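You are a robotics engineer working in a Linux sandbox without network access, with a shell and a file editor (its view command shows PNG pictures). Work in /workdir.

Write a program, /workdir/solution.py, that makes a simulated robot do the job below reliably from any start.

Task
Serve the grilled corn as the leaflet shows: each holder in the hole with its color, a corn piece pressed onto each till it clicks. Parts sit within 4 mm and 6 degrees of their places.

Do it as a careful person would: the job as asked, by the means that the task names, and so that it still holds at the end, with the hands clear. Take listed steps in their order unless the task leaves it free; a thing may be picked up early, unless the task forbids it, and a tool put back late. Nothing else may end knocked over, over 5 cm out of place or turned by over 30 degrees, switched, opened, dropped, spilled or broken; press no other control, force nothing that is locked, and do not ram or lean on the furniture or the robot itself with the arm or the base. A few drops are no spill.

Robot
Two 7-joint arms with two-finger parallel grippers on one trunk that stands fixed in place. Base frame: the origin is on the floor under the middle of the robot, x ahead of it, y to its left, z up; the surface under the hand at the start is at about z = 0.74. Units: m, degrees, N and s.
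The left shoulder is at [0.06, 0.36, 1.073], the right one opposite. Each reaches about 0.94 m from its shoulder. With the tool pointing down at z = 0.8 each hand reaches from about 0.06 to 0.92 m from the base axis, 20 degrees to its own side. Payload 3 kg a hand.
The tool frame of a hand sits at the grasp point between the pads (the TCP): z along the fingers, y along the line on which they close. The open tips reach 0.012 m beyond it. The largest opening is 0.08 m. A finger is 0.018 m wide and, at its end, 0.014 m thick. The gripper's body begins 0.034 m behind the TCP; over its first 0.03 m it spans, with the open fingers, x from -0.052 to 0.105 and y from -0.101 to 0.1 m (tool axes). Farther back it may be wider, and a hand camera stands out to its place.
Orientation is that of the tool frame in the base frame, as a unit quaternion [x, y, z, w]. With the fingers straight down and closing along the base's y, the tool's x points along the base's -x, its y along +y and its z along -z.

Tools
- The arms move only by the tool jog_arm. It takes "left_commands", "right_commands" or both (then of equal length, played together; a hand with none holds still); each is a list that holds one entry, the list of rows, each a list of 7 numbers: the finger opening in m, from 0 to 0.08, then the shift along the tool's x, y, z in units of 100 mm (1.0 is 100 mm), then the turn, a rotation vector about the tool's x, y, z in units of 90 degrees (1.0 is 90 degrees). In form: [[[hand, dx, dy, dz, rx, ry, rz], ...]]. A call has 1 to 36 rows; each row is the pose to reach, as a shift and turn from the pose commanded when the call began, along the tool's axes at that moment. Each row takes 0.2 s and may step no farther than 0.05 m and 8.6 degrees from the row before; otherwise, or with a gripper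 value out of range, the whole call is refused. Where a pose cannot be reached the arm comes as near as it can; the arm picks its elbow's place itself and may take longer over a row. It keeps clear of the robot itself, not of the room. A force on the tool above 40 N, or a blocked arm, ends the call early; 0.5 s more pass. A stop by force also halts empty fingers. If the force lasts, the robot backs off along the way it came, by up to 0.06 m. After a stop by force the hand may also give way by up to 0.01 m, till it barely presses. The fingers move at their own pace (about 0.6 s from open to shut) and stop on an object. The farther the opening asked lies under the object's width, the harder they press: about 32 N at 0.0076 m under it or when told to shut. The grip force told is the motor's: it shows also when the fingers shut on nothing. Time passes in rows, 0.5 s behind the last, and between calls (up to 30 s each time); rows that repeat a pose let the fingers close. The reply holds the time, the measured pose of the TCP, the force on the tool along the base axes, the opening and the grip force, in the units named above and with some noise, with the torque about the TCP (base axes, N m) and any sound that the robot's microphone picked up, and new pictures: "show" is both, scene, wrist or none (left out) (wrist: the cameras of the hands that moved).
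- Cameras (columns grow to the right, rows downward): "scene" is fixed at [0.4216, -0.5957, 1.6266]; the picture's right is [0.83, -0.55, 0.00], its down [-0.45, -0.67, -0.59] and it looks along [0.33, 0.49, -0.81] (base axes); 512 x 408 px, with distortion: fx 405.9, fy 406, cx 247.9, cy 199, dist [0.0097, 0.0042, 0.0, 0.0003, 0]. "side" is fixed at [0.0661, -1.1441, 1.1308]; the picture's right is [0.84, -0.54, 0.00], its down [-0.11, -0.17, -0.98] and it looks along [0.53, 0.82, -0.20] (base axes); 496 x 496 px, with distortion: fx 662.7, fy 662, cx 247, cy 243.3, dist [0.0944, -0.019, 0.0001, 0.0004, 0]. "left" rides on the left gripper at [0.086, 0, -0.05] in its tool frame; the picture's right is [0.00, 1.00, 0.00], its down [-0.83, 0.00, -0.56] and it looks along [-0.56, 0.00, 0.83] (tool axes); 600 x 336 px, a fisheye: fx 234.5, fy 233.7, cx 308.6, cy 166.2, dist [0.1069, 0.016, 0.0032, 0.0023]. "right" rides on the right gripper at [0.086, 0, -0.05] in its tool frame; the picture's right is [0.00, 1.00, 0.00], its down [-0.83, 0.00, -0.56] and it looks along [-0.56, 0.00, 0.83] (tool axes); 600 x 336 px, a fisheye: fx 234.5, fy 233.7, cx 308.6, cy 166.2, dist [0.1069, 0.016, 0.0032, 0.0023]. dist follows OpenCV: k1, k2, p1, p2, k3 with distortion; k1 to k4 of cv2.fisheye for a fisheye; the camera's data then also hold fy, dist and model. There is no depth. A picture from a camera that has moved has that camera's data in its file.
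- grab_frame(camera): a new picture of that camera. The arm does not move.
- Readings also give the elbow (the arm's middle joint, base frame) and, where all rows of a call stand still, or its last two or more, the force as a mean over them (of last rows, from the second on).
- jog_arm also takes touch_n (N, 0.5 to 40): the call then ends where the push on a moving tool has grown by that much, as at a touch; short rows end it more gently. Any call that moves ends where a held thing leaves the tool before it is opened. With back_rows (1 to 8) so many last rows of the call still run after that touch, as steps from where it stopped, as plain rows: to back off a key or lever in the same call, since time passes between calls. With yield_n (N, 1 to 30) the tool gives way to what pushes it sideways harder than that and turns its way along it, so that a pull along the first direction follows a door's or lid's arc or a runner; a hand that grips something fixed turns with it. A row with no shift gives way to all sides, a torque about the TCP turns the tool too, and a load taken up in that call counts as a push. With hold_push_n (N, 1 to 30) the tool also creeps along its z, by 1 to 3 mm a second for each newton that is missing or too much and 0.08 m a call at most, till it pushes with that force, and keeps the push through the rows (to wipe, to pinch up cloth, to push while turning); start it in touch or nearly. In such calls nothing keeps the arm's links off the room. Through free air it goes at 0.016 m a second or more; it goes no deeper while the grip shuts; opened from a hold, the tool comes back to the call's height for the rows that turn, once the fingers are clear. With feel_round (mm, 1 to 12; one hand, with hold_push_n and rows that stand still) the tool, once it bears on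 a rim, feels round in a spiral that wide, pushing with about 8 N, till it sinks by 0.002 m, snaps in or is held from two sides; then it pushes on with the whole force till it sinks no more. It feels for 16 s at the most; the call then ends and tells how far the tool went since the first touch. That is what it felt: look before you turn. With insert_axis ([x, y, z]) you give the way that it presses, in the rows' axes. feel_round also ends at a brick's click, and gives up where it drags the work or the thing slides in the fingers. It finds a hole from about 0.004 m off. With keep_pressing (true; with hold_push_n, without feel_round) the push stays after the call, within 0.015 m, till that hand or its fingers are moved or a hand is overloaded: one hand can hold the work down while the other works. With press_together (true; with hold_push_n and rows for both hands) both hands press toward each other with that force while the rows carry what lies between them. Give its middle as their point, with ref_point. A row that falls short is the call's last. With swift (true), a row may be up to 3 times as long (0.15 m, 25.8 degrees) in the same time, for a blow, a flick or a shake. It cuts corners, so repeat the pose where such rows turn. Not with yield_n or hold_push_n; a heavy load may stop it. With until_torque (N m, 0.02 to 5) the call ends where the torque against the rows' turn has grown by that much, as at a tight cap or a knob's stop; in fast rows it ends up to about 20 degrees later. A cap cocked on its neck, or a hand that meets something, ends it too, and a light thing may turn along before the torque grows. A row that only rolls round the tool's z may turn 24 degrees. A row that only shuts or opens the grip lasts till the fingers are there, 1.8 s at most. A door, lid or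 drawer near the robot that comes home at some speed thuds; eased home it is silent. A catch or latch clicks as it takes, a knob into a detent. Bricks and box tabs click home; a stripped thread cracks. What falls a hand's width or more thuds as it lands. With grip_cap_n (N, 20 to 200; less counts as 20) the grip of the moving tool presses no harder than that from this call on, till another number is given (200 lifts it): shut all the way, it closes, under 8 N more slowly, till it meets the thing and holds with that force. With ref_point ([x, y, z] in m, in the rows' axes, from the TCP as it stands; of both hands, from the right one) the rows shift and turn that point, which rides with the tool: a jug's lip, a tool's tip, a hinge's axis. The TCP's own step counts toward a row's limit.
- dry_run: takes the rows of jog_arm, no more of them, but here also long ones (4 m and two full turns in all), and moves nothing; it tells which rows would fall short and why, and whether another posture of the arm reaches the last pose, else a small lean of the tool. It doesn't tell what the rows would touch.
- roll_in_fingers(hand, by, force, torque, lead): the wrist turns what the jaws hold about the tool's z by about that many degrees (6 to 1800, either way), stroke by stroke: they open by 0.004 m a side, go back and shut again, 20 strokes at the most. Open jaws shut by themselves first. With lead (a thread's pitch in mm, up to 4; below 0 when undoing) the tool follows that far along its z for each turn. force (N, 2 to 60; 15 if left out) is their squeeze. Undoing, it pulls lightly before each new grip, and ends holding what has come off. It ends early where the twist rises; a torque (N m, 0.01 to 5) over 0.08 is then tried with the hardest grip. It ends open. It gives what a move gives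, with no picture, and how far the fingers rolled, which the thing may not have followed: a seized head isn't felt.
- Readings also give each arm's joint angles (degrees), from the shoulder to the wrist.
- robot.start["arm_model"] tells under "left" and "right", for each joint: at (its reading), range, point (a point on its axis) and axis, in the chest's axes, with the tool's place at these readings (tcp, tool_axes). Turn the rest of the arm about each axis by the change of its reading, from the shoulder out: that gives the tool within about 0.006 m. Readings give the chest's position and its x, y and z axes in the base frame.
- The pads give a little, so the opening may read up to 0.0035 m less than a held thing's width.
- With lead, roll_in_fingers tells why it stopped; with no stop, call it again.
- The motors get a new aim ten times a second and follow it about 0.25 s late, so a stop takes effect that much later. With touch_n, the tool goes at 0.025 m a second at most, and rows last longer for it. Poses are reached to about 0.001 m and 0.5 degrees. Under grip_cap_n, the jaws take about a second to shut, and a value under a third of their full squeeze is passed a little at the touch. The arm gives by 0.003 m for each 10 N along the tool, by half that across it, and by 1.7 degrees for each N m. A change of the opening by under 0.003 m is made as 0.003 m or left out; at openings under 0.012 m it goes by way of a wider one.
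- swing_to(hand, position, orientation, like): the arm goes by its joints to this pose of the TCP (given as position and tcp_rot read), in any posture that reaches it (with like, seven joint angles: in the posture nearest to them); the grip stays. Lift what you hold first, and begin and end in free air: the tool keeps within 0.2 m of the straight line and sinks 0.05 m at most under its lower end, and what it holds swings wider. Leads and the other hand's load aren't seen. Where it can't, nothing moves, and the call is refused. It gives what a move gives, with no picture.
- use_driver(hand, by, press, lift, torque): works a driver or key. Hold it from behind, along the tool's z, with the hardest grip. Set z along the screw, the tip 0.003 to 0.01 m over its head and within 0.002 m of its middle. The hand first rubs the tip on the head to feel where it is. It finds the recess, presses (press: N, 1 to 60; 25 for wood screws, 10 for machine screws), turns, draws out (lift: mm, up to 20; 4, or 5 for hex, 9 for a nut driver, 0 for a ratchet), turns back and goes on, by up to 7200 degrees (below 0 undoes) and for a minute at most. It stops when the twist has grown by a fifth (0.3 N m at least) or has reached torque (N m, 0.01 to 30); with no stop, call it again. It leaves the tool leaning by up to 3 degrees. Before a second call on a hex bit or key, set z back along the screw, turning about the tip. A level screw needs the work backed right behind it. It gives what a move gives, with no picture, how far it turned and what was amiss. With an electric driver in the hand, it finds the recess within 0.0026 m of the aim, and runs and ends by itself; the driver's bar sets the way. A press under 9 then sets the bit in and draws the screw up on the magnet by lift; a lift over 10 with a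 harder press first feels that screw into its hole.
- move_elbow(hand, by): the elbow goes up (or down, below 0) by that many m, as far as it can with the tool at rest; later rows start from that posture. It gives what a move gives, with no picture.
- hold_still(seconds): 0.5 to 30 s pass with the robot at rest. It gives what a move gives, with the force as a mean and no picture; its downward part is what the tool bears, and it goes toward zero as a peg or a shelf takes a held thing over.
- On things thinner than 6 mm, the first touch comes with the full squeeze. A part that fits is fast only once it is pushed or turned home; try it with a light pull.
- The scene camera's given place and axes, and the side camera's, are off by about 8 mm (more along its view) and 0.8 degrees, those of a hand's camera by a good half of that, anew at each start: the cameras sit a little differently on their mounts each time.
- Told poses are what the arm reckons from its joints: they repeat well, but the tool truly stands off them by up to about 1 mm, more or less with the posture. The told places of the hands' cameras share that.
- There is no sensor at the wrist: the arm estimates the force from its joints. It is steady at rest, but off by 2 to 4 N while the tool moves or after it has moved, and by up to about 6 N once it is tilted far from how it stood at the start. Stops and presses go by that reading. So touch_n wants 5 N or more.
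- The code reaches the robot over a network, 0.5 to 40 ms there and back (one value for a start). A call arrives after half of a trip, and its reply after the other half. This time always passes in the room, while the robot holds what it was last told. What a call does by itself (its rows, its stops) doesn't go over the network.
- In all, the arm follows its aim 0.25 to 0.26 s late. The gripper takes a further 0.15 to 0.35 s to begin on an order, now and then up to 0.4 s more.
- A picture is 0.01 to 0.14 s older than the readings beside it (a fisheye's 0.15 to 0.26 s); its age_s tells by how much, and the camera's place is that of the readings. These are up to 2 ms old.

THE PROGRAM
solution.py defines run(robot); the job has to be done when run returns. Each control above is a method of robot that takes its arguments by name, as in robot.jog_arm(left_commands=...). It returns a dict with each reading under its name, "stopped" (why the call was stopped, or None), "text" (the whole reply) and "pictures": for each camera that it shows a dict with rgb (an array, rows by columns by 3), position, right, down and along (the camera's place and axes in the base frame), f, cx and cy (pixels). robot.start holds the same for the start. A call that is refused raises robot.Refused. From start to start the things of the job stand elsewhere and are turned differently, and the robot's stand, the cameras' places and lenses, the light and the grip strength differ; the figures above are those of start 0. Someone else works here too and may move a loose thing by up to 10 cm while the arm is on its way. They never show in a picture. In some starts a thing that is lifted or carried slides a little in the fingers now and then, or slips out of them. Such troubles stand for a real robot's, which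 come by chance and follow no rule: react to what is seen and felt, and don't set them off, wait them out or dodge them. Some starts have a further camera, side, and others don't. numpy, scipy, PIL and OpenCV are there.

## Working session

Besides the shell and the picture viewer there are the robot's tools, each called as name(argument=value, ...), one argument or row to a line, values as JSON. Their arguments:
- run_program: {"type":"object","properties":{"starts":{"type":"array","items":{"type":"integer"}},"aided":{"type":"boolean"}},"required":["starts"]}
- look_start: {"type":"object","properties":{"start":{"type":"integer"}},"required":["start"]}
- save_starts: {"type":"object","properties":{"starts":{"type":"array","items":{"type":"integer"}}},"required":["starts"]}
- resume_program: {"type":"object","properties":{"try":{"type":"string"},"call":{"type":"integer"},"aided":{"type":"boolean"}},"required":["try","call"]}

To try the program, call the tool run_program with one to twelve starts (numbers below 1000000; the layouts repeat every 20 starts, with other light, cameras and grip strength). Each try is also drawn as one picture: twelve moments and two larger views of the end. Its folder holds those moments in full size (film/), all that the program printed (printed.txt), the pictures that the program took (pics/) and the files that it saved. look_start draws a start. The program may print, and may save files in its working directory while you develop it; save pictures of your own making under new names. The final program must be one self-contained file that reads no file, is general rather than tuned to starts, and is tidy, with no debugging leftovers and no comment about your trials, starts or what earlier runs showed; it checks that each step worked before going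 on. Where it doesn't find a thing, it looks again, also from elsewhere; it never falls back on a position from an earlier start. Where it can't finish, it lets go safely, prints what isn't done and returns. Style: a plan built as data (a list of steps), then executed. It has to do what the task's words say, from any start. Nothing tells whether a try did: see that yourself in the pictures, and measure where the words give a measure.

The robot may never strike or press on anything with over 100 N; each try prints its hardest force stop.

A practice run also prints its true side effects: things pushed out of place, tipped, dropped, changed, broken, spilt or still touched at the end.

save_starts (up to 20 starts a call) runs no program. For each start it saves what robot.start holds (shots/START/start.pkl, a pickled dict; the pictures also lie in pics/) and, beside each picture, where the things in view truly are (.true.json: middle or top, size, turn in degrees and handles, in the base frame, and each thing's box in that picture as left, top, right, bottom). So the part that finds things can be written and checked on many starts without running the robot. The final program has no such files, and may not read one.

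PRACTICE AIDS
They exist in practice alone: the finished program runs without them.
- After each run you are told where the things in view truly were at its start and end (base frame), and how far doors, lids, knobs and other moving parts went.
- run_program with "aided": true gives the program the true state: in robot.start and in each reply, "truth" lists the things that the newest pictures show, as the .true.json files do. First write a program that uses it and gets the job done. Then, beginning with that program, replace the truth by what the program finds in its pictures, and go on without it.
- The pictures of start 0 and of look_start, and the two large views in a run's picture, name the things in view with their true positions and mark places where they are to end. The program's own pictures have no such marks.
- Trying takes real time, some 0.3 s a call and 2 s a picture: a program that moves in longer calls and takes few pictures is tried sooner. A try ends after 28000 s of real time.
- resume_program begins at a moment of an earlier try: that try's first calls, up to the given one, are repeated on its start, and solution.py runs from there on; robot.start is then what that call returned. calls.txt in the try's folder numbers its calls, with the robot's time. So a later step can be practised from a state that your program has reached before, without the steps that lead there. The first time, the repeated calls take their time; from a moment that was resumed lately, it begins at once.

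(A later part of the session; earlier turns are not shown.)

```bash
cd /workdir; cat src/d_plan.py
```

```text
# ---------------------------------------------------------------- choosing grips and routes

def spike_grip(lean, short=0.0):
    """On a holder's spike, with the finger tips just clear of the head."""
    a = np.radians(abs(lean))
    return Grip.at(HEAD_TOP + 0.0015 + 0.012 * np.cos(a) + 0.009 * np.sin(a), lean, short)


# Small leans lengthen the reach; large ones turn a part between lying and standing.
GRIPS = {HOLDER: [spike_grip(lean) for lean in (0, -8, -14, -20)]
         + [spike_grip(lean, 0.006) for lean in (-41, 65)] + [Grip.at(0.1, 65, 0.006)]
         + [Grip.at(height, lean, short) for height, short in ((0.045, 0.008), (0.028, 0.008), (0.1, 0.004)) for lean in (-90, 90)],
         CORN: [Grip.at(0.052, lean) for lean in (0, -8, -14, -20)]
         + [Grip.at(0.052, lean, 0.004) for lean in (-41, 65)]
         + [Grip.at(0.036, lean, 0.002) for lean in (-110, -90, 90)] + [Grip.at(0.02, 139, 0.004)]}
END_GRIPS = [EndGrip(pitch=pitch) for pitch in (0, -20, 20, -35, 35)]
OPEN_TO_PICK = {HOLDER: 0.03, CORN: 0.08}
OPEN_TO_LEAVE = {HOLDER: 0.025, CORN: 0.066}
LOOK_BACK = {HOLDER: 0.07, CORN: 0.085}    # how far the hand stands back for its look before a pick
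PUSH = 0.07    # how far a holder that no grip can reach is pushed


@dataclass(eq=False)
class Transfer:
    """One pick and place: to a hole of the stand or, with no hole, to a spot on the table."""
    arm: Arm
    grip: Grip
    part: Part
    pick: Pose
    goal: Part
    place: Pose
    hole: str
    first_sight: tuple = ()    # the picture just before the grip, and the part in it
    troubles: int = 0


class Planner:
    """Finds hand poses that are in reach and clear of the things on the table."""

    def __init__(self, balls, clutter, far, left):
        self.balls, self.clutter, self.far, self.left = balls, clutter, far, left
        self.known = {}

    @staticmethod
    def gap(pose, boxes, balls):
        local = (balls[:, :3] - pose.tcp) @ pose.axes
        outside = np.maximum(np.maximum(boxes[:, None, 0] - local, local - boxes[:, None, 1]), 0)
        return np.min(np.linalg.norm(outside, axis=-1) - balls[:, 3], initial=1.0)

    def room(self, points):
        """How far the points keep from the leaflet, which leans back behind the work, and from the wall on the left."""
        return min(np.min(self.far + 0.36 * (points[..., 2] - TABLE) - points[..., 0]), np.min(self.left - points[..., 1]))

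    def clearance(self, pose, opening):
        boxes = hand_boxes(opening)
        corners = pose.tcp + box_corners(boxes) @ pose.axes.T
        if corners[:4, :, 2].min() < TABLE + 0.001 or corners[4:, :, 2].min() < TRAY_RIM + 0.002:
            return 0.0
        return min(self.gap(pose, boxes, self.balls), self.room(corners) + 0.01)

    def in_reach(self, arm, pose):
        forearm = arm.forearm_for(pose)
        if forearm is None:
            return False
        gaps = np.min(np.linalg.norm(self.balls[:, :3] - forearm[:, None], axis=-1) - self.balls[:, 3], axis=1)
        return forearm[0, 2] > TABLE + 0.14 and self.room(forearm[0]) > 0.07 and gaps[0] > 0.13 and gaps.min() > 0.09

    def allows(self, arm, pose):
        return self.clearance(pose, arm.opening) > 0.01 and self.in_reach(arm, pose)

    def best_pose(self, arm, part, grip, picking):
        """The (cost, pose) at which to pick up or to put down the part, or None."""
        key = (arm, part, grip, picking)
            self.known[key] = self.seek_pose(*key)

    def seek_pose(self, arm, part, grip, picking):
        azimuth = arm.azimuth(part.middle)
        opening = (OPEN_TO_PICK if picking else OPEN_TO_LEAVE)[part.shape]
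        options = []
        for turned in range(-180, 181, 180) if part.leaning else range(-195, 196, 15):
            pose = grip.pose(part, azimuth + turned)
            if not -43 < pose.pitch < 68:
                continue
            way = [pose, pose.backed(LOOK_BACK[part.shape]) if picking else pose.raised(0.06), pose.raised(0.12)]
            clearance = min(self.clearance(p, opening) for p in way[:2])
            if clearance > 0.003:
                brushes = self.gap(pose, hand_boxes(opening), self.clutter) < 0
                cost = (abs(pose.yaw - azimuth) / 90 + abs(pose.pitch) / 12 + 12 * ramp(clearance, 0.014, 0) ** 2
                        + 3 * brushes + 0.6 * ramp(arm.stretch(pose), 0.7, REACH))
                options.append((cost, way))
        for cost, way in sorted(options, key=lambda option: option[0]):
            if all(self.in_reach(arm, pose) for pose in way):
                return cost, way[0]
        return None

    def transfer(self, holds, part, goal, hole):
        """The (cost, transfer) of the cheapest pick and place, with one (arm, grip) of the holds, to the goal."""
        best = (np.inf, None)
        if hole and part.leaning:    # it is first stood up, and then gripped squarely
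            return best
        for arm, grip in holds:
            if abs(grip.lean) > 25 and not (part.lying or goal.lying):
                continue
            if sum(abs(grip.pose(p, 0).pitch) for p in (part, goal) if not p.leaning) / 12 >= best[0]:
                continue
            pick = self.best_pose(arm, part, grip, picking=True)
            place = pick and self.best_pose(arm, goal, grip, picking=False)
            if place and pick[0] + place[0] < best[0]:
                best = (pick[0] + place[0], Transfer(arm, grip, part, pick[1], goal, place[1], hole))
        return best[0] + 3 * apart(part.middle, goal.middle), best[1]

    def strokes(self, part, low):
        """Strokes (cost, start, end) of a finger tip that give a lying part more room; `low` is what is in its way."""
        body, tall = part.balls(), self.balls[self.balls[:, 2] > part.middle[2] + 0.015]
        for way in level(heading_of(part.axis) + np.arange(0, 360, 15)):
            pushed = [body + [*way * PUSH * share, 0] for share in (0.4, 0.8, 1.2)]
            if (min(gap_between(each, low) for each in pushed) > min(gap_between(body, low), 0) - 0.01
                    and self.room(pushed[-1]) > min(self.room(body) - 0.02, 0.12)):
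                gain = min(gap_between(pushed[-1][2:3], tall), 0.15) - 0.03 * way[0]
                for height, aside in itertools.product((0.015, 0.04, 0.065), (0, -0.01, 0.01)):
                    touch = at_height(part.at(height) + aside * np.cross(UP, way), body[0, 2] + 0.01)
                    starts = (touch - back * way for back in np.arange(0.025, 0.15, 0.005))
                    start = next(point for point in starts if gap_between(np.array([[*point, 0.02]]), body) > 0)
                    yield abs(height - 0.04) / 3 + abs(aside) - gain, start, touch + (PUSH - 0.02) * way

    def push(self, arms, part, uneven):
        """The (arm, start, end) of the best push with shut fingers that keeps off uneven ground, or None."""
        low = np.concatenate([self.balls, uneven[np.linalg.norm(uneven[:, :3] - part.middle, axis=1) < 0.2]])
        for _, first, last in sorted(self.strokes(part, low), key=lambda stroke: stroke[0]):
            if gap_between(np.insert(np.linspace(first, last, 9), 3, 0.008, axis=1), low) < 0:
                continue
            for pitch, turned, arm in itertools.product((0, -20, 20), sorted(range(-180, 180, 15), key=abs), arms):
                poses = [Pose(point, arm.azimuth(first) + turned, pitch) for point in np.linspace(first, last, 5)]
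                if (all(self.clearance(pose, 0.0) > 0.001 and self.gap(pose, hand_boxes(0.0), low) > 0 for pose in poses)
                        and all(self.in_reach(arm, pose) for pose in (poses[0], poses[-1], poses[0].raised(0.12)))):
                    return arm, poses[0], poses[-1]
        return None

    def route(self, holds, part, stages):
        """The (cost, first transfer) of the cheapest route through one (pose, hole or None) of each stage."""
        best = (np.inf, None)
        for stop, hole in stages[0]:
            cost, leg = self.transfer(holds, part, stop, hole)
            if cost < best[0] and len(stages) > 1:
                cost += self.route(holds, stop, stages[1:])[0]
            if cost < best[0]:
                best = (cost, leg)
        return best
```

```bash
cd /workdir; cat src/e_job.py
```

```text
# ---------------------------------------------------------------- the job

# Hand positions (x, y towards the arm's own side, z) and pitches for looking over the table.
SURVEYS = [[((0.52, 0.42, 1.03), 0), ((0.73, 0.33, 1.03), 0), ((0.57, 0.08, 1.05), 0)],
           [((0.68, 0.44, 1.02), 0), ((0.66, 0.14, 1.03), 10), ((0.50, 0.22, 1.03), 15)],
           [((0.58, 0.44, 1.05), 15), ((0.76, 0.22, 1.02), 0), ((0.48, 0.02, 1.05), 10)]]
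PARKED = {"left": np.array([0.6, 0.44, 1.18]), "right": np.array([0.6, -0.53, 1.18])}
# Yaw, pitch, height and the distance short of the stand's middle for calibrating a camera.
CALIBRATION_VIEWS = [(-65, 0, 0.97, 0.04), (-10, -18, 0.98, 0.10), (0, 0, 0.92, 0.02), (10, 18, 0.98, -0.03), (65, 0, 0.97, 0.04)]
BORE_DARKNESS = 0.2     # an end face with the bore is darker in the middle than this, a plain one is not
MOST_TROUBLES, MOST_ACTIONS = 7, 30    # for each part
MOST_TRIES = 3          # with the same arm and grip, before another way is sought
MOST_BUMPS = 2          # after so many stops in what should be free air, the job is given up


class Job:
    def __init__(self, robot):
        self.arms = [Arm(robot, "left"), Arm(robot, "right")]
        self.stand = None
        self.loose = []                                  # parts that are not yet at their places
        self.done = {HOLDER: set(), CORN: set()}         # colours of the holes that have theirs
        self.load = None                                 # the transfer whose part is in a hand
        self.far, self.left = 0.0, 0.57                  # how far ahead and to the left there is known to be room
        self.grid = table_grid(0.01, TABLE)
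        self.bare = np.zeros(self.grid.shape[:2])        # where bare table was seen
        self.flat = np.zeros(self.grid.shape[:2])        # where table, wood or corn was seen
        self.tries = Counter()                           # how often each (arm, grip) was tried for the present hole
        self.troubles = 0                                # and the weight of the troubles on the way
        self.surveys = itertools.cycle(SURVEYS[1:] + SURVEYS[:1])

    # -- what is on the table

    def seat(self, shape, hole):
        return self.stand.seat(shape, hole, hole if shape is HOLDER else "corn")

    def seated(self):
        return [self.seat(shape, hole) for shape, holes in self.done.items() for hole in holes]

    def planner(self, without=None):
        parts = [part for part in self.loose + self.seated() if part is not without]
        balls = np.concatenate([self.stand.balls(), *(part.balls() for part in parts)])
        clutter = self.grid[::2, ::2][cv2.blur(self.flat, (5, 5))[::2, ::2] < 0.65]
        clutter = np.insert(clutter + 0.022 * UP, 3, 0.013, axis=1)
        for x, y, _ in (part.middle for part in self.loose if part.shape is CORN or sunk(part)):
            self.far, self.left = max(self.far, x + 0.035), max(self.left, y + 0.15)
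        return Planner(balls, clutter, max(self.far, self.stand.balls()[:, 0].max() + 0.01), self.left)

    def free_spots(self, part, goal):
        """Bare places on the table, the handiest first."""
        bare = cv2.erode(self.bare, cv2.getStructuringElement(cv2.MORPH_ELLIPSE, (11, 11)), borderValue=0) > 0.6
        spots, planner = self.grid[::3, ::3][bare[::3, ::3]], self.planner(part)
        room = np.min(np.linalg.norm(spots[:, None, :2] - planner.balls[:, :2], axis=-1) - planner.balls[:, 3], axis=1)
        spots = spots[(room > 0.06) & (spots[:, 0] < planner.far - 0.06) & (spots[:, 0] > 0.42)]
        chosen = []
        for spot in sorted(spots, key=lambda s: apart(s, part.middle) + apart(s, goal.middle)):
            if all(apart(spot, other) > 0.05 for other in chosen):
                chosen.append(spot)
        return chosen[:16]

    def update(self, old, new):
        self.loose = [new if part is old else part for part in self.loose]
        return new

    def holds(self, arm):
        return self.load is not None and self.load.arm is arm

    # -- moving about

    def travel(self, arm, goal):
        """Goes to a pose with the other arm parked."""
        for other in self.arms:
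            if other is not arm:
                self.park(other)
        self.fly(arm, goal)

    def fly(self, arm, goal):
        """Up, across and down to a pose, over everything near the way."""
        start, height = arm.pose, 0.0
        if self.stand is None:
            height = max(start.tcp[2], goal.tcp[2])
        elif apart(start.tcp, goal.tcp) > 0.012 or np.hypot(goal.yaw - start.yaw, goal.pitch - start.pitch) > 8:
            balls = self.planner().balls
            tops = balls[:, 2] + balls[:, 3]
            for pose in (arm.drawn_in(start.towards(goal, share)) for share in np.linspace(0, 1, 12)):
                hang = -(box_corners(hand_boxes(0.08)) @ pose.axes[2]).min()
                if self.holds(arm):
                    held = self.load.grip.holding(self.load.part, np.zeros(3), pose.axes).balls()
                    hang = max(hang, np.max(held[:, 3] - held[:, 2]) + 0.012)
                for point, needs in ((pose.tcp, hang + 0.018), (pose.wrist, 0.11 + pose.tcp[2] - pose.wrist[2])):
                    near = np.linalg.norm(balls[:, :2] - point[:2], axis=1) < 0.17
                    height = max(height, np.max(tops[near], initial=SOCKET_TOP + 0.01) + needs)
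        if start.tcp[2] < height - 0.004:
            arm.move(start.at_height(height))
        for pose in (goal.at_height(height), goal) if goal.tcp[2] < height - 0.004 else (goal,):
            if height:
                arm.straighten()
            arm.move(pose)

    @staticmethod
    def is_parked(arm):
        return np.linalg.norm(arm.tcp - PARKED[arm.side]) < 0.02

    def park(self, arm):
        if not self.is_parked(arm):
            arm.rise()
            self.fly(arm, Pose(PARKED[arm.side], 0.0))

    def look_from(self, arm, pose):
        """A picture from the pose, or from the nearest one towards the shoulder that is allowed."""
        if self.stand is not None:
            planner, inwards = self.planner(), -level(arm.azimuth(pose.tcp))
            poses = (replace(pose, tcp=pose.tcp + inwards * back + UP * up)
                     for up in (0, 0.05) for back in np.arange(0, 0.25, 0.02))
            pose = next((p for p in poses if planner.allows(arm, p)), None)
            if pose is None:
                raise Trouble("there is no place to look from")
        self.travel(arm, pose)
        return arm.look()

    # -- looking

    def survey(self, arm, views):
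        return [self.look_from(arm, Pose(np.array(place) * [1, -arm.sense, 1], 0.0, pitch)) for place, pitch in views]

    def set_up_camera(self, arm):
        """Finds the stand, calibrates the arm's camera on it, and gives the pictures of the arm's side."""
        for views in SURVEYS:
            pictures = self.survey(arm, views)
            score, stand = locate_stand(pictures)
            if score < 0.7:
                continue
            self.stand = stand = replace(stand, colours=ring_colours(pictures, stand))
            outwards = arm.azimuth(stand.centre) / 2
            close = [self.look_from(arm, Pose(at_height(stand.centre - short * level(outwards + yaw), z), outwards + yaw, pitch))
                     for yaw, pitch, z, short in CALIBRATION_VIEWS]
            self.stand, misfit = calibrate(arm.camera, close, stand)
            note("cal", arm, misfit, self.stand, score)
            if misfit < 1.0:
                self.stand.colours = ring_colours(close, self.stand)
                return pictures
            arm.camera.mount = np.zeros(6)
        raise Trouble("the stand was not found")

    def chart_table(self, pictures):
        for picture in pictures:
            table, shown = picture.seen("table", self.grid)
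            others = np.maximum(picture.seen("wood", self.grid)[0], picture.seen("corn", self.grid)[0])
            self.bare = np.maximum(self.bare, table * shown)
            self.flat = np.maximum(self.flat, np.maximum(table, others) * shown)

    def sight_seated(self, pictures, shape, hole, reach=0.004):
        """The holder in its hole, or the corn piece on it, if the pictures show it there; else None."""
        seat = self.seat(shape, hole)
        seen = refine(pictures, seat if shape is CORN else replace(seat, shape=HOLDER_IN_RING), on_table(reach))
        filled = shape is CORN or seen_around(pictures, hole, seen.at(HOLE_DEPTH)[None], 0.004)[0] > 0.15
        note("seated", pictures[0], seat, replace(seen, shape=shape), seen_around(pictures, hole, seen.at(HOLE_DEPTH)[None], 0.004)[0])
        return seen if filled and seen.score > 0.5 and apart(seen.foot, seat.foot) < reach else None

    def find_anywhere(self, pictures, shape, colour, most, far):
        """Candidates for parts that stand or lie on the table, up to `far` ahead, or on the stand."""
        spots = (table_grid(0.006, TABLE + 0.002) if shape is CORN else table_grid(0.004, TABLE)).reshape(-1, 3)
        if shape is HOLDER:
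            spots[on_black_tray(pictures, spots), 2] = TRAY_FLOOR
        on_stand = self.stand.covers(spots)
        spots[on_stand, 2] = STAND_TOP
        floors = spots[~on_stand & (spots[:, 0] < far)], spots[on_stand]
        return [part for floor in floors for part in find_parts(pictures, shape, colour, floor, most)]

    def find_holders(self, pictures):
        """Looks for the loose holders: on their tray, in another's hole or, failing these, anywhere."""
        missing = [colour for colour in COLOURS if colour not in self.done[HOLDER]]
        self.loose = [part for part in self.loose if part.shape is not HOLDER]
        pictures = [picture.without([], self.stand) for picture in pictures]
        tray = table_grid(0.004, TRAY_FLOOR).reshape(-1, 3)
        tray = tray[on_black_tray(pictures, tray)]
        for colour in missing:
            found = find_parts(pictures, HOLDER, colour, tray, 1, lying=False)
            found += [settle(pictures, self.stand.seat(HOLDER, hole, colour), 0.003) for hole in missing if hole != colour]
            best = max((part.score for part in found), default=0.0)
            if best < 0.68:
                fallen = self.find_anywhere(pictures, HOLDER, colour, 1, self.planner().far + 0.02)
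                found += [part for part in fallen if part.score > best + 0.08 and (colour != "white" or stands_out(pictures, part))]
            self.loose += distinct(found, 1)

    def find_corn(self, pictures):
        """Looks for the loose corn pieces: lying or standing about or, not clicked home, on a holder."""
        perched = [self.seat(CORN, hole) for hole in self.done[HOLDER] - self.done[CORN] if self.sight_seated(pictures, CORN, hole)]
        on_holders = perched + [self.seat(CORN, hole) for hole in self.done[CORN]]
        pictures, most = [picture.without(on_holders, self.stand) for picture in pictures], len(COLOURS) - len(on_holders)
        found = distinct(self.find_anywhere(pictures, CORN, "corn", most, np.inf), most)
        self.loose = [part for part in self.loose if part.shape is not CORN] + perched + found

    def survey_anew(self):
        views = next(self.surveys)
        return [picture for arm in sorted(self.arms, key=self.is_parked) for picture in self.survey(arm, views)]

    def find_loose(self, shape, pictures):
        """Finds the loose parts of one kind, looking from more places while any is missing."""
        for further in range(len(SURVEYS)):
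            if further:
                pictures = pictures + self.survey_anew()
            (self.find_holders if shape is HOLDER else self.find_corn)(pictures)
            if sum(part.shape is shape for part in self.loose) + len(self.done[shape]) == len(COLOURS):
                return

    def take_stock(self):
        """Finds the stand and all the parts."""
        pictures = [picture for arm in self.arms for picture in self.set_up_camera(arm)]
        self.chart_table(pictures)
        for shape in (HOLDER, CORN):
            self.find_loose(shape, pictures)
        note("stock", self)

    def look_at_stand(self, arm):
        """Pictures of the stand from two sides."""
        outwards = arm.azimuth(self.stand.centre) / 2
        return [self.look_from(arm, Pose(at_height(self.stand.centre - 0.05 * level(outwards + yaw), 1.02), outwards + yaw))
                for yaw in (-40, 40)]

    def find_stand_again(self, pictures):
        stand = locate_stand(pictures, self.stand.yaw + np.arange(-30, 31, 5))[1]
        guesses = [self.stand, replace(self.stand, centre=at_height(stand.centre, self.stand.centre[2]), yaw=stand.yaw)]
        self.stand = max((refine_stand(pictures, guess, self.done) for guess in guesses), key=lambda fit: fit[0])[1]

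    def look_again(self, shape, hole):
        """Looks anew at the stand, and at the held part or, with empty hands, for the loose parts."""
        arm = self.load.arm if self.load else self.arms[int(self.stand.hole(hole)[1] < 0)]
        pictures = self.look_at_stand(arm)
        if self.load:
            self.load.grip = self.sight_grip(pictures, knocked=True)
            self.find_stand_again([picture.without([self.held_in(picture)]) for picture in pictures])
            return
        self.find_stand_again(pictures)
        fast = shape is HOLDER or sum(each.clicks for each in self.arms) > len(self.done[CORN])
        if fast and self.sight_seated(pictures, shape, hole):
            self.done[shape].add(hole)
        self.find_loose(shape, pictures + self.survey_anew())
        note("again", self)

    def sight(self, picture, part):
        """The part as a close picture shows it."""
        seen = settle([picture.without([], self.stand)], part, 0.012)
        note("sight", picture, part, seen)
        if seen.score < (0.2 if in_shadow(part) else 0.55):
            raise Trouble(f"the {part.colour} part is no longer where it was")
        if seen.shape is CORN and seen.axis[2] > 0.7 and bore_darkness(picture, seen.at(CORN.length), seen.axis) > BORE_DARKNESS:
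            seen = seen.flipped()
        return self.update(part, seen)

    def tell_ends(self, part):
        """Looks at the ends of a lying corn piece; gives the piece with its bore at its foot, if they can be seen."""
        views, darkness, planner = [], {}, self.planner()
        for arm, end in itertools.product(self.arms, (1, -1)):
            azimuth = arm.azimuth(part.middle)
            turned = (heading_of(end * part.axis) - azimuth + 180) % 360 - 180
            poses = (Pose(at_height(part.middle - end * 0.085 * part.axis, z), azimuth + turned + full)
                     for z in (0.87, 0.93) for full in (0, -360, 360))
            pose = next((p for p in poses if planner.allows(arm, p)), None)
            if pose:
                views.append((apart(arm.shoulder, part.middle) + abs(pose.yaw - azimuth) / 2000, arm, end, pose))
        for _, arm, end, pose in sorted(views, key=lambda view: view[0]):
            if end not in darkness and all(abs(d - BORE_DARKNESS) < 0.12 for d in darkness.values()):
                self.travel(arm, pose)
                picture = arm.look()
                seen = self.sight(picture, part)
                if apart(seen.middle, part.middle) > 0.02 or angle_between(seen.axis, part.axis) > 25:
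                    raise Trouble("the lying corn piece has moved")
                part = seen
                darkness[end] = bore_darkness(picture, part.middle - end * part.axis * CORN.length / 2, -end * part.axis)
                note("ends", end, darkness[end], picture, part)
        if not darkness:
            return part
        bore_first = darkness.get(1, BORE_DARKNESS) > darkness.get(-1, BORE_DARKNESS)
        return self.update(part, replace(part if bore_first else part.flipped(), end_known=True))

    # -- picking and placing

    def parts_for(self, shape, hole):
        return [part for part in self.loose if part.colour == self.seat(shape, hole).colour]

    def next_leg(self, part, goal, hole):
        """The first transfer of the simplest route that takes the part to its goal, or None."""
        def holds(grips):
            return [hold for hold in itertools.product(self.arms, grips) if self.tries[hold] < MOST_TRIES]

        def laid_on(spots):
            return [(Part(shape, part.colour, *resting(shape, spot, heading), end_known=True), None)
                    for spot in spots for heading in range(0, 360, 45) if part.axis[2] < 0.7]

        shape, spots, planner = part.shape, self.free_spots(part, goal), self.planner(part)
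        upright = [(Part(shape, part.colour, spot, UP), None) for spot in spots]
        lying, farther = laid_on(spots[:6]), laid_on(spots[6:])
        routes = [(GRIPS[shape], [*stops, [(goal, hole)]]) for stops in ([], [upright], [lying], [lying, upright], [farther])]
        if shape is CORN and part.lying:
            aside = [(replace(stop, end_known=False), None) for stop, _ in lying]
            routes = routes * part.end_known + [(END_GRIPS, [aside])]
        return next(filter(None, (planner.route(holds(grips), part, stages)[1] for grips, stages in routes)), None)

    def choose(self, shape, hole):
        """The next transfer towards filling the hole; parts that stand ready come first."""
        goal, parts = self.seat(shape, hole), self.parts_for(shape, hole)
        if not parts:
            raise Trouble(f"no {goal.colour} part is in sight")
        for part in sorted(parts, key=lambda p: (p.leaning or p.axis[2] < 0, apart(p.middle, goal.middle))):
            if part.lying and shape is CORN and not part.end_known:
                part = self.tell_ends(part)
            leg = self.next_leg(part, goal, hole)
            if leg:
                return leg
        if shape is HOLDER and parts[0].lying and self.nudge(parts[0]):
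            raise Trouble(f"the {hole} holder lay where no grip reaches it, and was pushed aside")
        raise NoWay(f"no way was found to the {hole} hole")

    def nudge(self, part):
        """Pushes a lying part over bare table to where it has more room; tells whether such a push was found."""
        uneven = np.insert(self.grid[self.bare < 0.5] + 0.005 * UP, 3, 0.004, axis=1)
        push = self.planner(part).push(self.arms, part, uneven)
        note("push", push)
        if push:
            arm, start, end = push
            arm.fingers(0.0)
            self.travel(arm, start.raised(0.05))
            if not arm.feel_towards(start, force=6):
                arm.feel_towards(end, force=6)
            arm.rise()
        return bool(push)

    def pick(self, transfer):
        """Takes the part if it is where the transfer expects it; if it is not, notes its new place."""
        note("transfer", transfer)
        arm, part, shape = transfer.arm, transfer.part, transfer.part.shape
        self.tries[arm, transfer.grip] += 1
        arm.fingers(OPEN_TO_PICK[shape])
        self.travel(arm, transfer.pick.backed(LOOK_BACK[shape]))
        seen = self.sight(arm.look(), part)
        if apart(seen.middle, part.middle) > 0.006 or angle_between(seen.axis, part.axis) > 10:
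            return
        pose = transfer.grip.pose(seen, transfer.pick.yaw)
        arm.move(pose.backed(LOOK_BACK[shape] - 0.01), within=0.001)
        if arm.feel_towards(pose) and in_shadow(seen) and arm.tcp[2] < pose.tcp[2] + 0.009:    # a finger is on a tray's rim
            pose = arm.pose.backed(0.001)
            arm.move(pose, within=0.001)
        picture = arm.look()
        there = seen if in_shadow(seen) else refine([picture.without([], self.stand)], seen, on_table(0.006), above=hidden_under(seen))
        note("there", picture, seen, there)
        if np.linalg.norm(arm.tcp - pose.tcp) > 0.003 or there.score < 0 or apart(there.middle, seen.middle) > 0.006:
            arm.move(pose.backed(LOOK_BACK[shape]))
            raise Trouble(f"the {part.colour} part is not between the fingers")
        arm.fingers(0.0)
        if all(abs(arm.width - width) > 0.003 for width in shape.widths):
            raise Trouble(f"the fingers closed to {arm.width:.4f} m on the {part.colour} part")
        self.loose.remove(seen)
        grip = transfer.grip.shut_on(there if shape is CORN and not seen.lying else seen, arm.tcp, arm.axes)
        self.load = replace(transfer, part=seen, grip=grip, first_sight=(picture, there))
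        self.lift()

    def lift(self):
        """Lifts the gripped part a little; if it slides in the fingers, it goes straight down again."""
        load, arm = self.load, self.load.arm
        grasp, gripped = arm.pose, arm.width
        arm.move(grasp.raised(0.04))
        slid = math.dist(self.sight_grip([arm.look()]).foot, load.grip.foot)
        if slid > 0.012 or arm.width < gripped - 0.003:
            self.set_down(arm, grasp, slid)
            self.leave(grasp)
            self.loose.append(load.part)
            raise Trouble("the part slid in the fingers and was put back")

    def leave(self, pose):
        """Opens the hand, which stands near the pose, and rises clear of the part."""
        arm, self.load = self.load.arm, None
        arm.release()
        arm.move(pose.raised(0.075))

    def held_in(self, picture):
        return self.load.grip.holding(self.load.part, picture.tcp, picture.axes)

    def sight_grip(self, pictures, knocked=False):
        """Checks that the part is still held, and measures how it sits in the fingers now."""
        self.check_load()
        load = self.load
        if not -60 < load.grip.lean < 25:    # the fingers hide too much of it
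            return load.grip
        fits = [holder_in_hand(picture, self.held_in(picture), knocked) if load.part.shape is HOLDER
                else corn_in_hand(picture, *load.first_sight) for picture in pictures]
        seen, picture = max(zip(fits, pictures), key=lambda pair: pair[0].score)
        note("held", picture, load, seen)
        return Grip.of(seen, picture.tcp, picture.axes) if seen.score > 0.55 else load.grip

    def deliver(self):
        """Brings the held part over its goal, measures both, and sets it in, on or down."""
        load, arm, shape, hole = self.load, self.load.arm, self.load.part.shape, self.load.hole
        goal = self.seat(shape, hole) if hole else load.goal
        if apart(goal.middle, load.goal.middle) > 0.012:
            option = self.planner().best_pose(arm, goal, load.grip, picking=False)
            if option is None:
                raise Trouble("the place is out of reach with this grip")
            load.goal, load.place = goal, option[1]
        self.travel(arm, load.grip.pose(goal, load.place.yaw).raised(0.085 if hole else 0.045))
        picture = arm.look()
        load.grip = self.sight_grip([picture])
        if hole:
            place = self.sight_place(picture.without([self.held_in(picture)]), shape, hole)
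            goal = replace(goal, foot=at_height(place, goal.foot[2]))
        pose = load.grip.pose(goal, load.place.yaw)
        if sunk(goal):
            self.insert_holder(arm, pose, sunk(goal))
        elif hole:
            self.press_corn(arm, pose)
        else:
            arm.lower(pose.raised(0.027), within=0.001)
            self.set_down(arm, pose)
        self.leave(pose)
        if not hole:
            self.loose.append(goal)
        elif self.sight_seated([arm.look()], shape, hole):
            self.done[shape].add(hole)
        else:
            raise Trouble("the part is not seen at its place")

    def sight_place(self, picture, shape, hole):
        """Where a close picture shows the empty hole for a holder, or the holder for a corn piece."""
        if shape is CORN:
            seen = self.sight_seated([picture], HOLDER, hole, 0.007)
        else:
            seen = refine([picture], self.stand.ring(hole), on_table(0.007))
            note("mark", picture, self.stand.ring(hole), seen)
        if seen is None or (shape is HOLDER and seen.score < 0.6):
            raise Trouble("the place for the part is not where it was")
        return seen.foot

    def check_load(self):
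        if self.load.arm.width < self.load.part.shape.widths[0] / 2:
            raise Slip("the part slipped out of the fingers")

    def insert_holder(self, arm, seated, depth):
        """Sinks the holder into its hole. It goes slowly past the rim, since a hard touch there swings it."""
        arm.lower(seated.raised(depth + 0.012), within=0.0005)
        if arm.feel_towards(seated.raised(depth - 0.01), force=6, step=0.0015):
            note("rim", arm, seated)
            arm.press_down(8, 3, feel_round=5)
            note("feel", arm, seated)
        else:
            arm.feel_towards(seated.raised(-0.008))
        note("insert", arm, seated)
        self.check_load()
        if arm.tcp[2] > seated.tcp[2] + depth - 0.012:
            raise Trouble("the holder did not go into the hole")

    def press_corn(self, arm, seated):
        arm.lower(seated.raised(HOLDER.length - HEAD_TOP + 0.012), within=0.001)
        clicks = arm.clicks
        arm.feel_towards(seated.raised(-0.01))
        note("touch", arm, seated)
        if arm.tcp[2] > seated.tcp[2] + 0.02:
            raise Trouble("the corn piece missed the spike")
        for force in (22, 28, 32):
            if arm.clicks == clicks:
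                arm.press_down(force, 9)
                note("press", arm, seated, arm.clicks - clicks)
        self.check_load()
        if arm.clicks == clicks:
            raise Trouble("the corn piece did not click")

    def set_down(self, arm, at_rest, slid=0.0):
        touched = arm.feel_towards(at_rest.raised(-0.012), force=6, step=0.0025)
        note("setdown", arm, at_rest, touched)
        self.check_load()
        if not touched or arm.tcp[2] > at_rest.tcp[2] + slid + 0.012:
            raise Trouble("the part did not come to rest")

    def put_back(self):
        """Returns the held part to where it was picked up."""
        self.load.goal, self.load.place, self.load.hole = self.load.part, self.load.pick, None
        self.deliver()

    def back_off(self):
        """After trouble: empty hands open, and all hands rise clear."""
        for arm in self.arms:
            if arm.opening == 0 and not self.holds(arm):
                arm.release()
            arm.rise()

    def let_go(self):
        """Lowers a part that is still held until it touches, where there is the most room, and leaves it there."""
        load, arm, planner = self.load, self.load.arm, self.planner()
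        poses = [replace(load.pick, tcp=spot + 0.16 * UP) for spot in self.free_spots(load.part, load.part)]
        poses = [pose for pose in poses if planner.allows(arm, pose)] or [load.pick.raised(0.08)]
        self.travel(arm, max(poses, key=lambda pose: min(apart(pose.tcp, ball) for ball in planner.balls)))
        arm.feel_towards(arm.pose.at_height(TABLE), force=6)
        arm.release()
        self.load = None
        arm.rise()

    def attempt(self, action, *arguments):
        """Runs an action and tells whether it worked; after trouble the hands are brought clear."""
        try:
            action(*arguments)
            return True
        except Trouble as trouble:
            print(f"{action.__name__.replace('_', ' ')}: {trouble}")
            self.troubles += trouble.weight
            if isinstance(trouble, Slip):
                self.load = None
            elif self.load:
                self.load.troubles += 1
            if action != self.back_off:
                self.attempt(self.back_off)
            return False

    # -- the steps of the plan

    def fetch(self, shape, hole):
        self.pick(self.choose(shape, hole))

    def fill(self, shape, hole):
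        """Brings a holder, or a corn piece, to one hole; after trouble it looks again and goes on."""
        if shape is CORN and hole not in self.done[HOLDER]:
            return
        self.troubles, worked = 0, True
        remedies = (self.deliver, self.deliver, self.deliver, self.put_back, self.let_go)
        self.tries.clear()
        for _ in range(MOST_ACTIONS):
            if hole in self.done[shape] or self.troubles >= MOST_TROUBLES or sum(arm.bumps for arm in self.arms) >= MOST_BUMPS:
                break
            if not worked:
                worked = self.attempt(self.look_again, shape, hole)
                if worked and not self.load and not self.parts_for(shape, hole):
                    break
            elif not self.load:
                worked = self.attempt(self.fetch, shape, hole)
            else:
                worked = self.attempt(remedies[min(self.load.troubles, len(remedies) - 1)])
        for action in (self.put_back, self.let_go):
            if self.load:
                self.attempt(action)

    def clear_hands(self):
        for arm in self.arms:
            self.park(arm)

    def holes_for(self, shape):
        """The holes, those first that lie farthest from the arm on the side of the parts."""
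        middle = np.mean([part.middle for part in self.loose if part.shape is shape] or [self.stand.centre], axis=0)
        shoulder = self.arms[int(middle[1] < 0)].shoulder
        return sorted(COLOURS, key=lambda hole: -apart(self.stand.hole(hole), shoulder))

    def report(self):
        missing = [f"the {hole} holder is not in its hole" for hole in COLOURS if hole not in self.done[HOLDER]]
        missing += [f"no corn piece is on the {hole} holder" for hole in COLOURS if hole not in self.done[CORN]]
        print("Not done: " + "; ".join(missing) if missing else "The corn is served.")


def note(*args):
    pass


def run(robot):
    job = Job(robot)
    plan = []
    if job.attempt(job.take_stock):
        for shape in (HOLDER, CORN):
            plan += 2 * [(job.fill, shape, hole) for hole in job.holes_for(shape)]    # the second round makes up for failures
    plan.append((job.clear_hands,))
    for action, *arguments in plan:
        job.attempt(action, *arguments)
    job.report()
```

```bash
cd /workdir; cat src/a_head.py; cat src/c_arm.py
```

```text
"""Serve grilled corn: each holder in the hole of its colour, then a corn piece clicked onto each.

The hand cameras find everything. They are first calibrated on the coloured rings of the stand.
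Lengths are in m and angles in degrees, in the robot's base frame unless a name says otherwise.
"""
import copy
import itertools
import math
from collections import Counter
from dataclasses import dataclass, replace
from functools import cached_property

import cv2
import numpy as np
from scipy.optimize import least_squares, linear_sum_assignment
from scipy.spatial.transform import Rotation

UP = np.array([0.0, 0.0, 1.0])
TABLE = 0.74
TRAY_FLOOR, TRAY_RIM, SOCKET_TOP = TABLE + 0.004, TABLE + 0.011, TABLE + 0.024
STAND_LENGTH, STAND_WIDTH, STAND_TOP = 0.31, 0.12, TABLE + 0.047
HOLES = np.array([[-0.12, 0.025, 0], [-0.06, -0.025, 0], [0, 0.025, 0], [0.06, -0.025, 0], [0.12, 0.025, 0]])
HOLE_DEPTH = 0.032
HEAD_TOP = 0.074    # where a corn piece sits on a holder, over the holder's bottom end
COLOURS = ("red", "white", "blue", "green", "purple")
WORK_AREA = ((0.33, 0.92), (-0.72, 0.72))


class Trouble(Exception):
    """Something did not go as expected; the step may be tried again."""
    weight = 1


class NoWay(Trouble):
    """No move was found for the part as it lies; another look will seldom change that."""
    weight = 3


class Slip(Trouble):
    """The held part is no longer between the fingers."""


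# ---------------------------------------------------------------- geometry

def unit(v):
    return v / (np.linalg.norm(v, axis=-1, keepdims=True) + 1e-12)


def dot(a, b):
    return np.sum(a * b, axis=-1, keepdims=True)


def turn(axis, degrees):
    """The rotation matrix about a unit axis."""
    x, y, z = map(float, axis)
    c, s = math.cos(math.radians(degrees)), math.sin(math.radians(degrees))
    k = 1 - c
    return np.array([[k * x * x + c, k * x * y - s * z, k * x * z + s * y],
                     [k * x * y + s * z, k * y * y + c, k * y * z - s * x],
                     [k * x * z - s * y, k * y * z + s * x, k * z * z + c]])


def level(heading):
    """Horizontal unit vector(s) of a heading."""
    a = np.radians(heading)
    return np.stack([np.cos(a), np.sin(a), np.zeros_like(a)], -1)


def heading_of(v):
    return np.degrees(np.arctan2(v[1], v[0]))


def angle_between(a, b):
    return np.degrees(np.arccos(np.clip(np.dot(a, b), -1, 1)))


def at_height(point, z):
    return np.array([point[0], point[1], z])


def apart(a, b):
    """Horizontal distance."""
    return float(np.hypot(a[0] - b[0], a[1] - b[1]))


def gap_between(balls, others):
    """The least distance between two sets of balls (x, y, z, radius)."""
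    return np.min(np.linalg.norm(balls[:, None, :3] - others[:, :3], axis=-1) - balls[:, 3:] - others[:, 3])


def tool_axes(yaw, pitch=0.0):
    """Fingers down; at yaw 0 the camera is on the robot's side; a positive pitch raises the camera."""
    return turn(UP, yaw) @ turn((0, 1, 0), 180 + pitch)


@dataclass(frozen=True)
class Shape:
    """A turned body. Heights count along its axis from the bottom end."""
    rims: tuple       # (height, radius, +1 / -1 for a face that looks up / down, 0 for a flat ring)
    sides: tuple      # (height, radius) where the flanks are looked for
    solid: tuple      # (height, radius) of balls that fill the body
    probe: tuple      # (height, radius) of a place that is sure to show the body's colour
    length: float
    widths: tuple     # what the fingers may read when they hold it


RING = Shape(rims=((0, 0.019, 0), (0, -0.0075, 0)), sides=(), solid=(), probe=(0, 0.013), length=0, widths=())
HOLDER = Shape(rims=((0.0015, 0.0066, -1), (0.062, 0.012, -1), (0.073, 0.012, 1)),
               sides=tuple((h, 0.0068) for h in np.linspace(0.004, 0.05, 10)) + ((0.065, 0.012), (0.069, 0.012)),
               solid=((0.007, 0.008), (0.022, 0.008), (0.037, 0.008), (0.052, 0.008), (0.066, 0.013),
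                      (0.082, 0.004), (0.092, 0.004), (0.102, 0.004), (0.111, 0.003)),
               probe=(0.066, 0.006), length=0.114, widths=(0.0044, 0.0136))
HOLDER_IN_RING = replace(HOLDER, rims=((HOLE_DEPTH, 0.019, 0), *HOLDER.rims[1:]), sides=HOLDER.sides[-2:])
CORN = Shape(rims=((0, 0.023, -1), (0.072, 0.023, 1)),
             sides=tuple((h, 0.0235) for h in np.linspace(0.005, 0.067, 8)),
             solid=((0.016, 0.026), (0.036, 0.026), (0.052, 0.027)),
             probe=(0.036, 0.016), length=0.072, widths=(0.045, 0.049, 0.071))


@dataclass(eq=False)
class Part:
    shape: Shape
    colour: str
    foot: np.ndarray      # middle of the bottom end
    axis: np.ndarray      # from the bottom end to the top
    score: float = 0.0    # how well it matched the pictures, 1 at best
    end_known: bool = False    # for lying corn: whether it was seen which end has the bore

    def at(self, height):
        return self.foot + height * self.axis

    @property
    def middle(self):
        return self.at(self.shape.length / 2)

    @property
    def lying(self):
        return abs(self.axis[2]) < 0.7

    @property
    def leaning(self):
        """Lying, or standing askew."""
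        return abs(self.axis[2]) < 0.985

    def flipped(self):
        return replace(self, foot=self.at(self.shape.length), axis=-self.axis)

    def balls(self):
        return np.array([[*self.at(h), r] for h, r in self.shape.solid])


@dataclass
class Stand:
    centre: np.ndarray    # middle of the top face
    yaw: float
    colours: tuple = ()

    def place(self, points):
        return self.centre + points @ turn(UP, self.yaw).T

    def covers(self, points, margin=0.0):
        local = np.abs((points - self.centre) @ turn(UP, self.yaw)) - margin
        return (local[..., 0] < STAND_LENGTH / 2) & (local[..., 1] < STAND_WIDTH / 2)

    def hole(self, colour):
        return self.place(HOLES[self.colours.index(colour)])

    def ring(self, colour):
        return Part(RING, colour, self.hole(colour), UP)

    def seat(self, shape, hole, colour):
        """A holder in the hole of one colour, or a corn piece on that holder."""
        return Part(shape, colour, self.hole(hole) + UP * (HEAD_TOP * (shape is CORN) - HOLE_DEPTH), UP)

    def balls(self):
        x, y = np.meshgrid(np.linspace(-1, 1, 17) * (STAND_LENGTH / 2 - 0.007), np.linspace(-1, 1, 7) * (STAND_WIDTH / 2 - 0.007))
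        return np.insert(self.place(np.stack([x.ravel(), y.ravel(), np.full(x.size, -0.011)], -1)), 3, 0.012, axis=1)


def hand_boxes(opening):
    """The hand as boxes (low corner, high corner) in the tool frame; the first four are the fingers."""
    w = opening / 2
    return np.array([[[-0.009, w, -0.012], [0.009, w + 0.014, 0.012]],
                     [[-0.009, -w - 0.014, -0.012], [0.009, -w, 0.012]],
                     [[-0.011, w, -0.034], [0.011, w + 0.027, -0.012]],
                     [[-0.011, -w - 0.027, -0.034], [0.011, -w, -0.012]],
                     [[-0.022, -0.102, -0.06], [0.022, 0.102, -0.034]],
                     [[-0.03, -0.104, -0.11], [0.03, 0.104, -0.06]],
                     [[-0.054, -0.025, -0.085], [-0.02, 0.025, -0.044]],
                     [[0.074, -0.015, -0.085], [0.112, 0.015, -0.048]],
                     [[0.03, -0.015, -0.1], [0.08, 0.015, -0.068]],
                     [[-0.046, -0.095, -0.15], [0.046, 0.095, -0.11]],
                     [[-0.06, -0.06, -0.29], [0.06, 0.06, -0.15]]])


def box_corners(boxes):
    pick = np.array(list(itertools.product((0, 1), repeat=3)))
    return boxes[:, pick, np.arange(3)]


# ---------------------------------------------------------------- arms

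REACH = 0.795    # from the shoulder to the wrist


@dataclass(frozen=True)
class Pose:
    tcp: np.ndarray
    yaw: float
    pitch: float = 0.0

    @cached_property
    def axes(self):
        return tool_axes(self.yaw, self.pitch)

    @property
    def wrist(self):
        return self.tcp - 0.207 * self.axes[:, 2]

    def raised(self, by):
        return replace(self, tcp=self.tcp + by * UP)

    def backed(self, by):
        return replace(self, tcp=self.tcp - by * self.axes[:, 2])

    def at_height(self, z):
        return replace(self, tcp=at_height(self.tcp, z))

    def towards(self, other, share):
        return Pose(self.tcp + share * (other.tcp - self.tcp), self.yaw + share * (other.yaw - self.yaw),
                    self.pitch + share * (other.pitch - self.pitch))


@dataclass(frozen=True)
class Grip:
    """How a part sits in the hand: its foot in the tool frame, and the pitch at which it is upright."""
    foot: tuple
    lean: float

    @classmethod
    def at(cls, height, lean, short=0.0):
        """The grip at that height on the part, with the TCP stopping short of its axis."""
        return cls(tuple(short * UP - height * cls((), lean).axis), lean)

    @classmethod
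    def of(cls, part, tcp, axes):
        axis = part.axis @ axes
        return cls(tuple((part.foot - tcp) @ axes), np.degrees(np.arctan2(axis[0], -axis[2])))

    @property
    def axis(self):
        return np.array([np.sin(np.radians(self.lean)), 0, -np.cos(np.radians(self.lean))])

    def shut_on(self, part, tcp, axes):
        """The grip that results when the fingers shut on the part, which brings it to their middle."""
        grip = self.of(part, tcp, axes)
        return replace(grip, foot=(grip.foot[0], 0.0, grip.foot[2]))

    def holding(self, part, tcp, axes):
        return replace(part, foot=tcp + axes @ self.foot, axis=axes @ self.axis)

    def pose(self, part, yaw):
        """The hand's pose on a part, at the yaw nearest to the given one that suits the part's axis."""
        if part.leaning:
            yaw += (heading_of(part.axis) - yaw + 90) % 180 - 90
        tilt = np.degrees(np.arctan2(part.axis @ level(yaw), part.axis[2]))
        pitch = (self.lean + tilt + 180) % 360 - 180
        return Pose(part.foot - tool_axes(yaw, pitch) @ self.foot, yaw, pitch)


@dataclass(frozen=True)
class EndGrip(Grip):
    """On the two ends of a lying corn piece, which leaves the hand's pitch free."""
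    foot: tuple = (0.0, -CORN.length / 2, 0.0)
    lean: float = 90
    pitch: float = 0.0

    @property
    def axis(self):
        return np.array([0.0, 1.0, 0.0])

    def shut_on(self, part, tcp, axes):
        return self

    def pose(self, part, yaw):
        return Pose(part.middle + 0.003 * UP, yaw + (heading_of(part.axis) - yaw) % 180 - 90, self.pitch)


class Arm:
    def __init__(self, robot, side):
        self.robot, self.side, self.camera = robot, side, Camera()
        model, chest = robot.start["arm_model"][side], np.array(robot.start["chest axes"])
        self.model = {key: np.array(model[key]) @ chest for key in ("point", "axis", "tcp", "tool_axes")}
        self.model["axis"] = unit(self.model["axis"])
        for key in ("point", "tcp"):
            self.model[key] += robot.start["chest position"]
        self.zero, self.limits = np.array(model["at"]), np.array(model["range"])
        self.shoulder, self.sense = self.model["point"][0], np.sign(self.model["axis"][0][2])
        self.pose = Pose(np.zeros(3), 0.0)
        self.read(robot.start)
        self.opening, self.clicks, self.bumps = min(self.width, 0.08), 0, 0

    # -- what the arm can reach

    def azimuth(self, point):
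        return heading_of(point - self.shoulder)

    def stretch(self, pose):
        return np.linalg.norm(pose.wrist - self.shoulder)

    def drawn_in(self, pose):
        """The pose or, if that is out of reach, the nearest one at the same height that is not."""
        arm = pose.wrist - self.shoulder
        excess = np.hypot(arm[0], arm[1]) - np.sqrt((REACH - 0.0005) ** 2 - arm[2] ** 2)
        return replace(pose, tcp=pose.tcp - max(excess, 0) * level(heading_of(arm)))

    def forward(self, joints):
        rotation, shift, points, axes = np.eye(3), np.zeros(3), [], []
        for point, axis, angle in zip(self.model["point"], self.model["axis"], joints - self.zero):
            points.append(rotation @ point + shift)
            axes.append(rotation @ axis)
            rotation = rotation @ turn(axis, angle)
            shift = points[-1] - rotation @ point
        return rotation @ self.model["tcp"] + shift, rotation @ self.model["tool_axes"].T, np.array(points), np.array(axes)

    def joints_for(self, pose):
        """The joint angles for a pose with the elbow on top, or None."""
        if self.stretch(pose) > REACH:
            return None
        azimuth, free, goal = self.azimuth(pose.tcp), [0, 1, 3, 4, 5, 6], pose.axes
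        joints = np.array([self.sense * azimuth, 25, 0, 100, 0, 55, self.sense * (azimuth - pose.yaw)])
        for _ in range(30):
            tcp, axes, points, joint_axes = self.forward(joints)
            error = np.concatenate([pose.tcp - tcp, 0.3 * cv2.Rodrigues(goal @ axes.T)[0][:, 0]])
            if np.linalg.norm(error) < 0.0005:
                return joints
            jacobian = np.hstack([np.cross(joint_axes, tcp - points), 0.3 * joint_axes])[free]
            step = np.degrees(np.linalg.solve(jacobian @ jacobian.T + 1e-4 * np.eye(6), jacobian @ error))
            joints[free] += step * min(1, 20 / np.abs(step).max())
        return None

    def forearm_for(self, pose):
        """Points from the wrist to the elbow at a pose; None if a joint is near its limit, or the elbow nearly straight."""
        joints = self.joints_for(pose)
        if joints is None or np.any(joints < self.limits[:, 0] + 10) or np.any(joints > self.limits[:, 1] - 10):
            return None
        calm = abs(joints[4]) < (100 if joints[5] > 14 else 15)    # a straight wrist must not bend sideways
        return np.linspace(*self.forward(joints)[2][[5, 3]], 5) if joints[3] > 49 and calm else None

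    # -- moving

    def read(self, reply):
        self.tcp, self.width = np.array(reply[self.side + "_position"]), reply[self.side + "_width"]
        self.axes, self.joints = Rotation.from_quat(reply[self.side + "_tcp_rot"]).as_matrix(), reply[self.side + "_joint angles"]
        yaw = self.pose.yaw + (heading_of(self.axes[:, 1]) - 90 - self.pose.yaw + 180) % 360 - 180
        self.pose = Pose(self.tcp, yaw, np.degrees(np.arctan2(self.axes[2, 0], -self.axes[2, 2])))

    def command(self, control, **arguments):
        try:
            reply = control(**arguments)
        except self.robot.Refused as refusal:
            raise Trouble(f"a move was refused: {refusal}") from refusal
        self.read(reply)
        self.clicks += "snap" in reply["text"]
        if "left the tool" in (reply["stopped"] or ""):
            raise Slip("the part slipped out of the fingers")
        return reply

    def jog(self, rows, **options):
        commands = {self.side + "_commands": [[[float(v) for v in (self.opening, *row)] for row in rows]]}
        return self.command(self.robot.jog_arm, **commands, **options)

    def straighten(self):
        """The elbow drifts sideways over many moves; this brings it back on top while the hand stays."""
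        like = self.joints_for(self.pose) if abs(self.joints[2]) > 12 else None
        if like is not None and abs(like[0] - self.joints[0]) < 90:
            self.command(self.robot.swing_to, hand=self.side, position=self.tcp.tolist(),
                         orientation=Rotation.from_matrix(self.axes).as_quat().tolist(), like=like.tolist())

    def still(self, rows, **options):
        return self.jog([[0] * 6] * rows, **options)

    def slide(self, goal, step=0.035, **options):
        """Goes straight towards a pose until it is there or is stopped; gives the last reply."""
        while True:
            start = self.pose
            turning = np.hypot(goal.yaw - start.yaw, goal.pitch - start.pitch)
            count = int(max((np.linalg.norm(goal.tcp - start.tcp) + 0.0026 * turning) / step, turning / 7)) + 1
            poses = [self.drawn_in(start.towards(goal, i / count)) for i in range(1, min(count, 24) + 1)]
            reply = self.jog([[*(pose.tcp - self.tcp) @ self.axes * 10,
                               *Rotation.from_matrix(self.axes.T @ pose.axes).as_rotvec(degrees=True) / 90]
                              for pose in poses], **options)
            if reply["stopped"] or count <= 24 or np.linalg.norm(self.tcp - poses[-1].tcp) > 0.02:
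                return reply

    def move(self, goal, within=0.004, step=0.035):
        """Goes to a pose through free air."""
        goal = self.drawn_in(goal)
        for _ in range(3):
            stopped = self.slide(goal, step)["stopped"]
            if stopped:
                self.bumps += 1
                raise Trouble(f"the {self.side} arm was stopped: {stopped}")
            askew = Rotation.from_matrix(self.axes.T @ goal.axes).magnitude()
            if np.linalg.norm(goal.tcp - self.tcp) < within and askew < 8 * within:
                return
        if np.linalg.norm(goal.tcp - self.tcp) > 0.004 or askew > 0.04:
            raise Trouble(f"the {self.side} arm falls short of a pose")

    def rise(self):
        """Goes straight up, over everything on the table."""
        if self.tcp[2] < 0.96:
            self.slide(self.pose.at_height(0.98), 0.025)

    def feel_towards(self, goal, force=7, step=0.005):
        """Goes slowly to a pose; tells whether it touched something on the way."""
        return bool(self.slide(goal, step, touch_n=force)["stopped"])

    def lower(self, goal, within):
        """Comes down gently over a pose, and then goes to it exactly."""
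        self.move(goal.at_height(max(self.tcp[2], goal.tcp[2])))
        if self.feel_towards(goal):
            raise Trouble("the part met something on its way down")
        self.move(goal, within)

    def fingers(self, opening):
        if opening != self.opening:
            self.opening = opening
            self.still(2)

    def release(self):
        self.fingers(min(self.width + 0.02, 0.08))

    def press_down(self, force, rows, **options):
        self.still(rows, hold_push_n=force, insert_axis=[float(v) for v in -UP @ self.axes], **options)

    def look(self):
        reply = self.still(1, show="wrist")
        return Picture(reply["pictures"][self.side], self.camera, self.tcp, self.axes, self.width)
```

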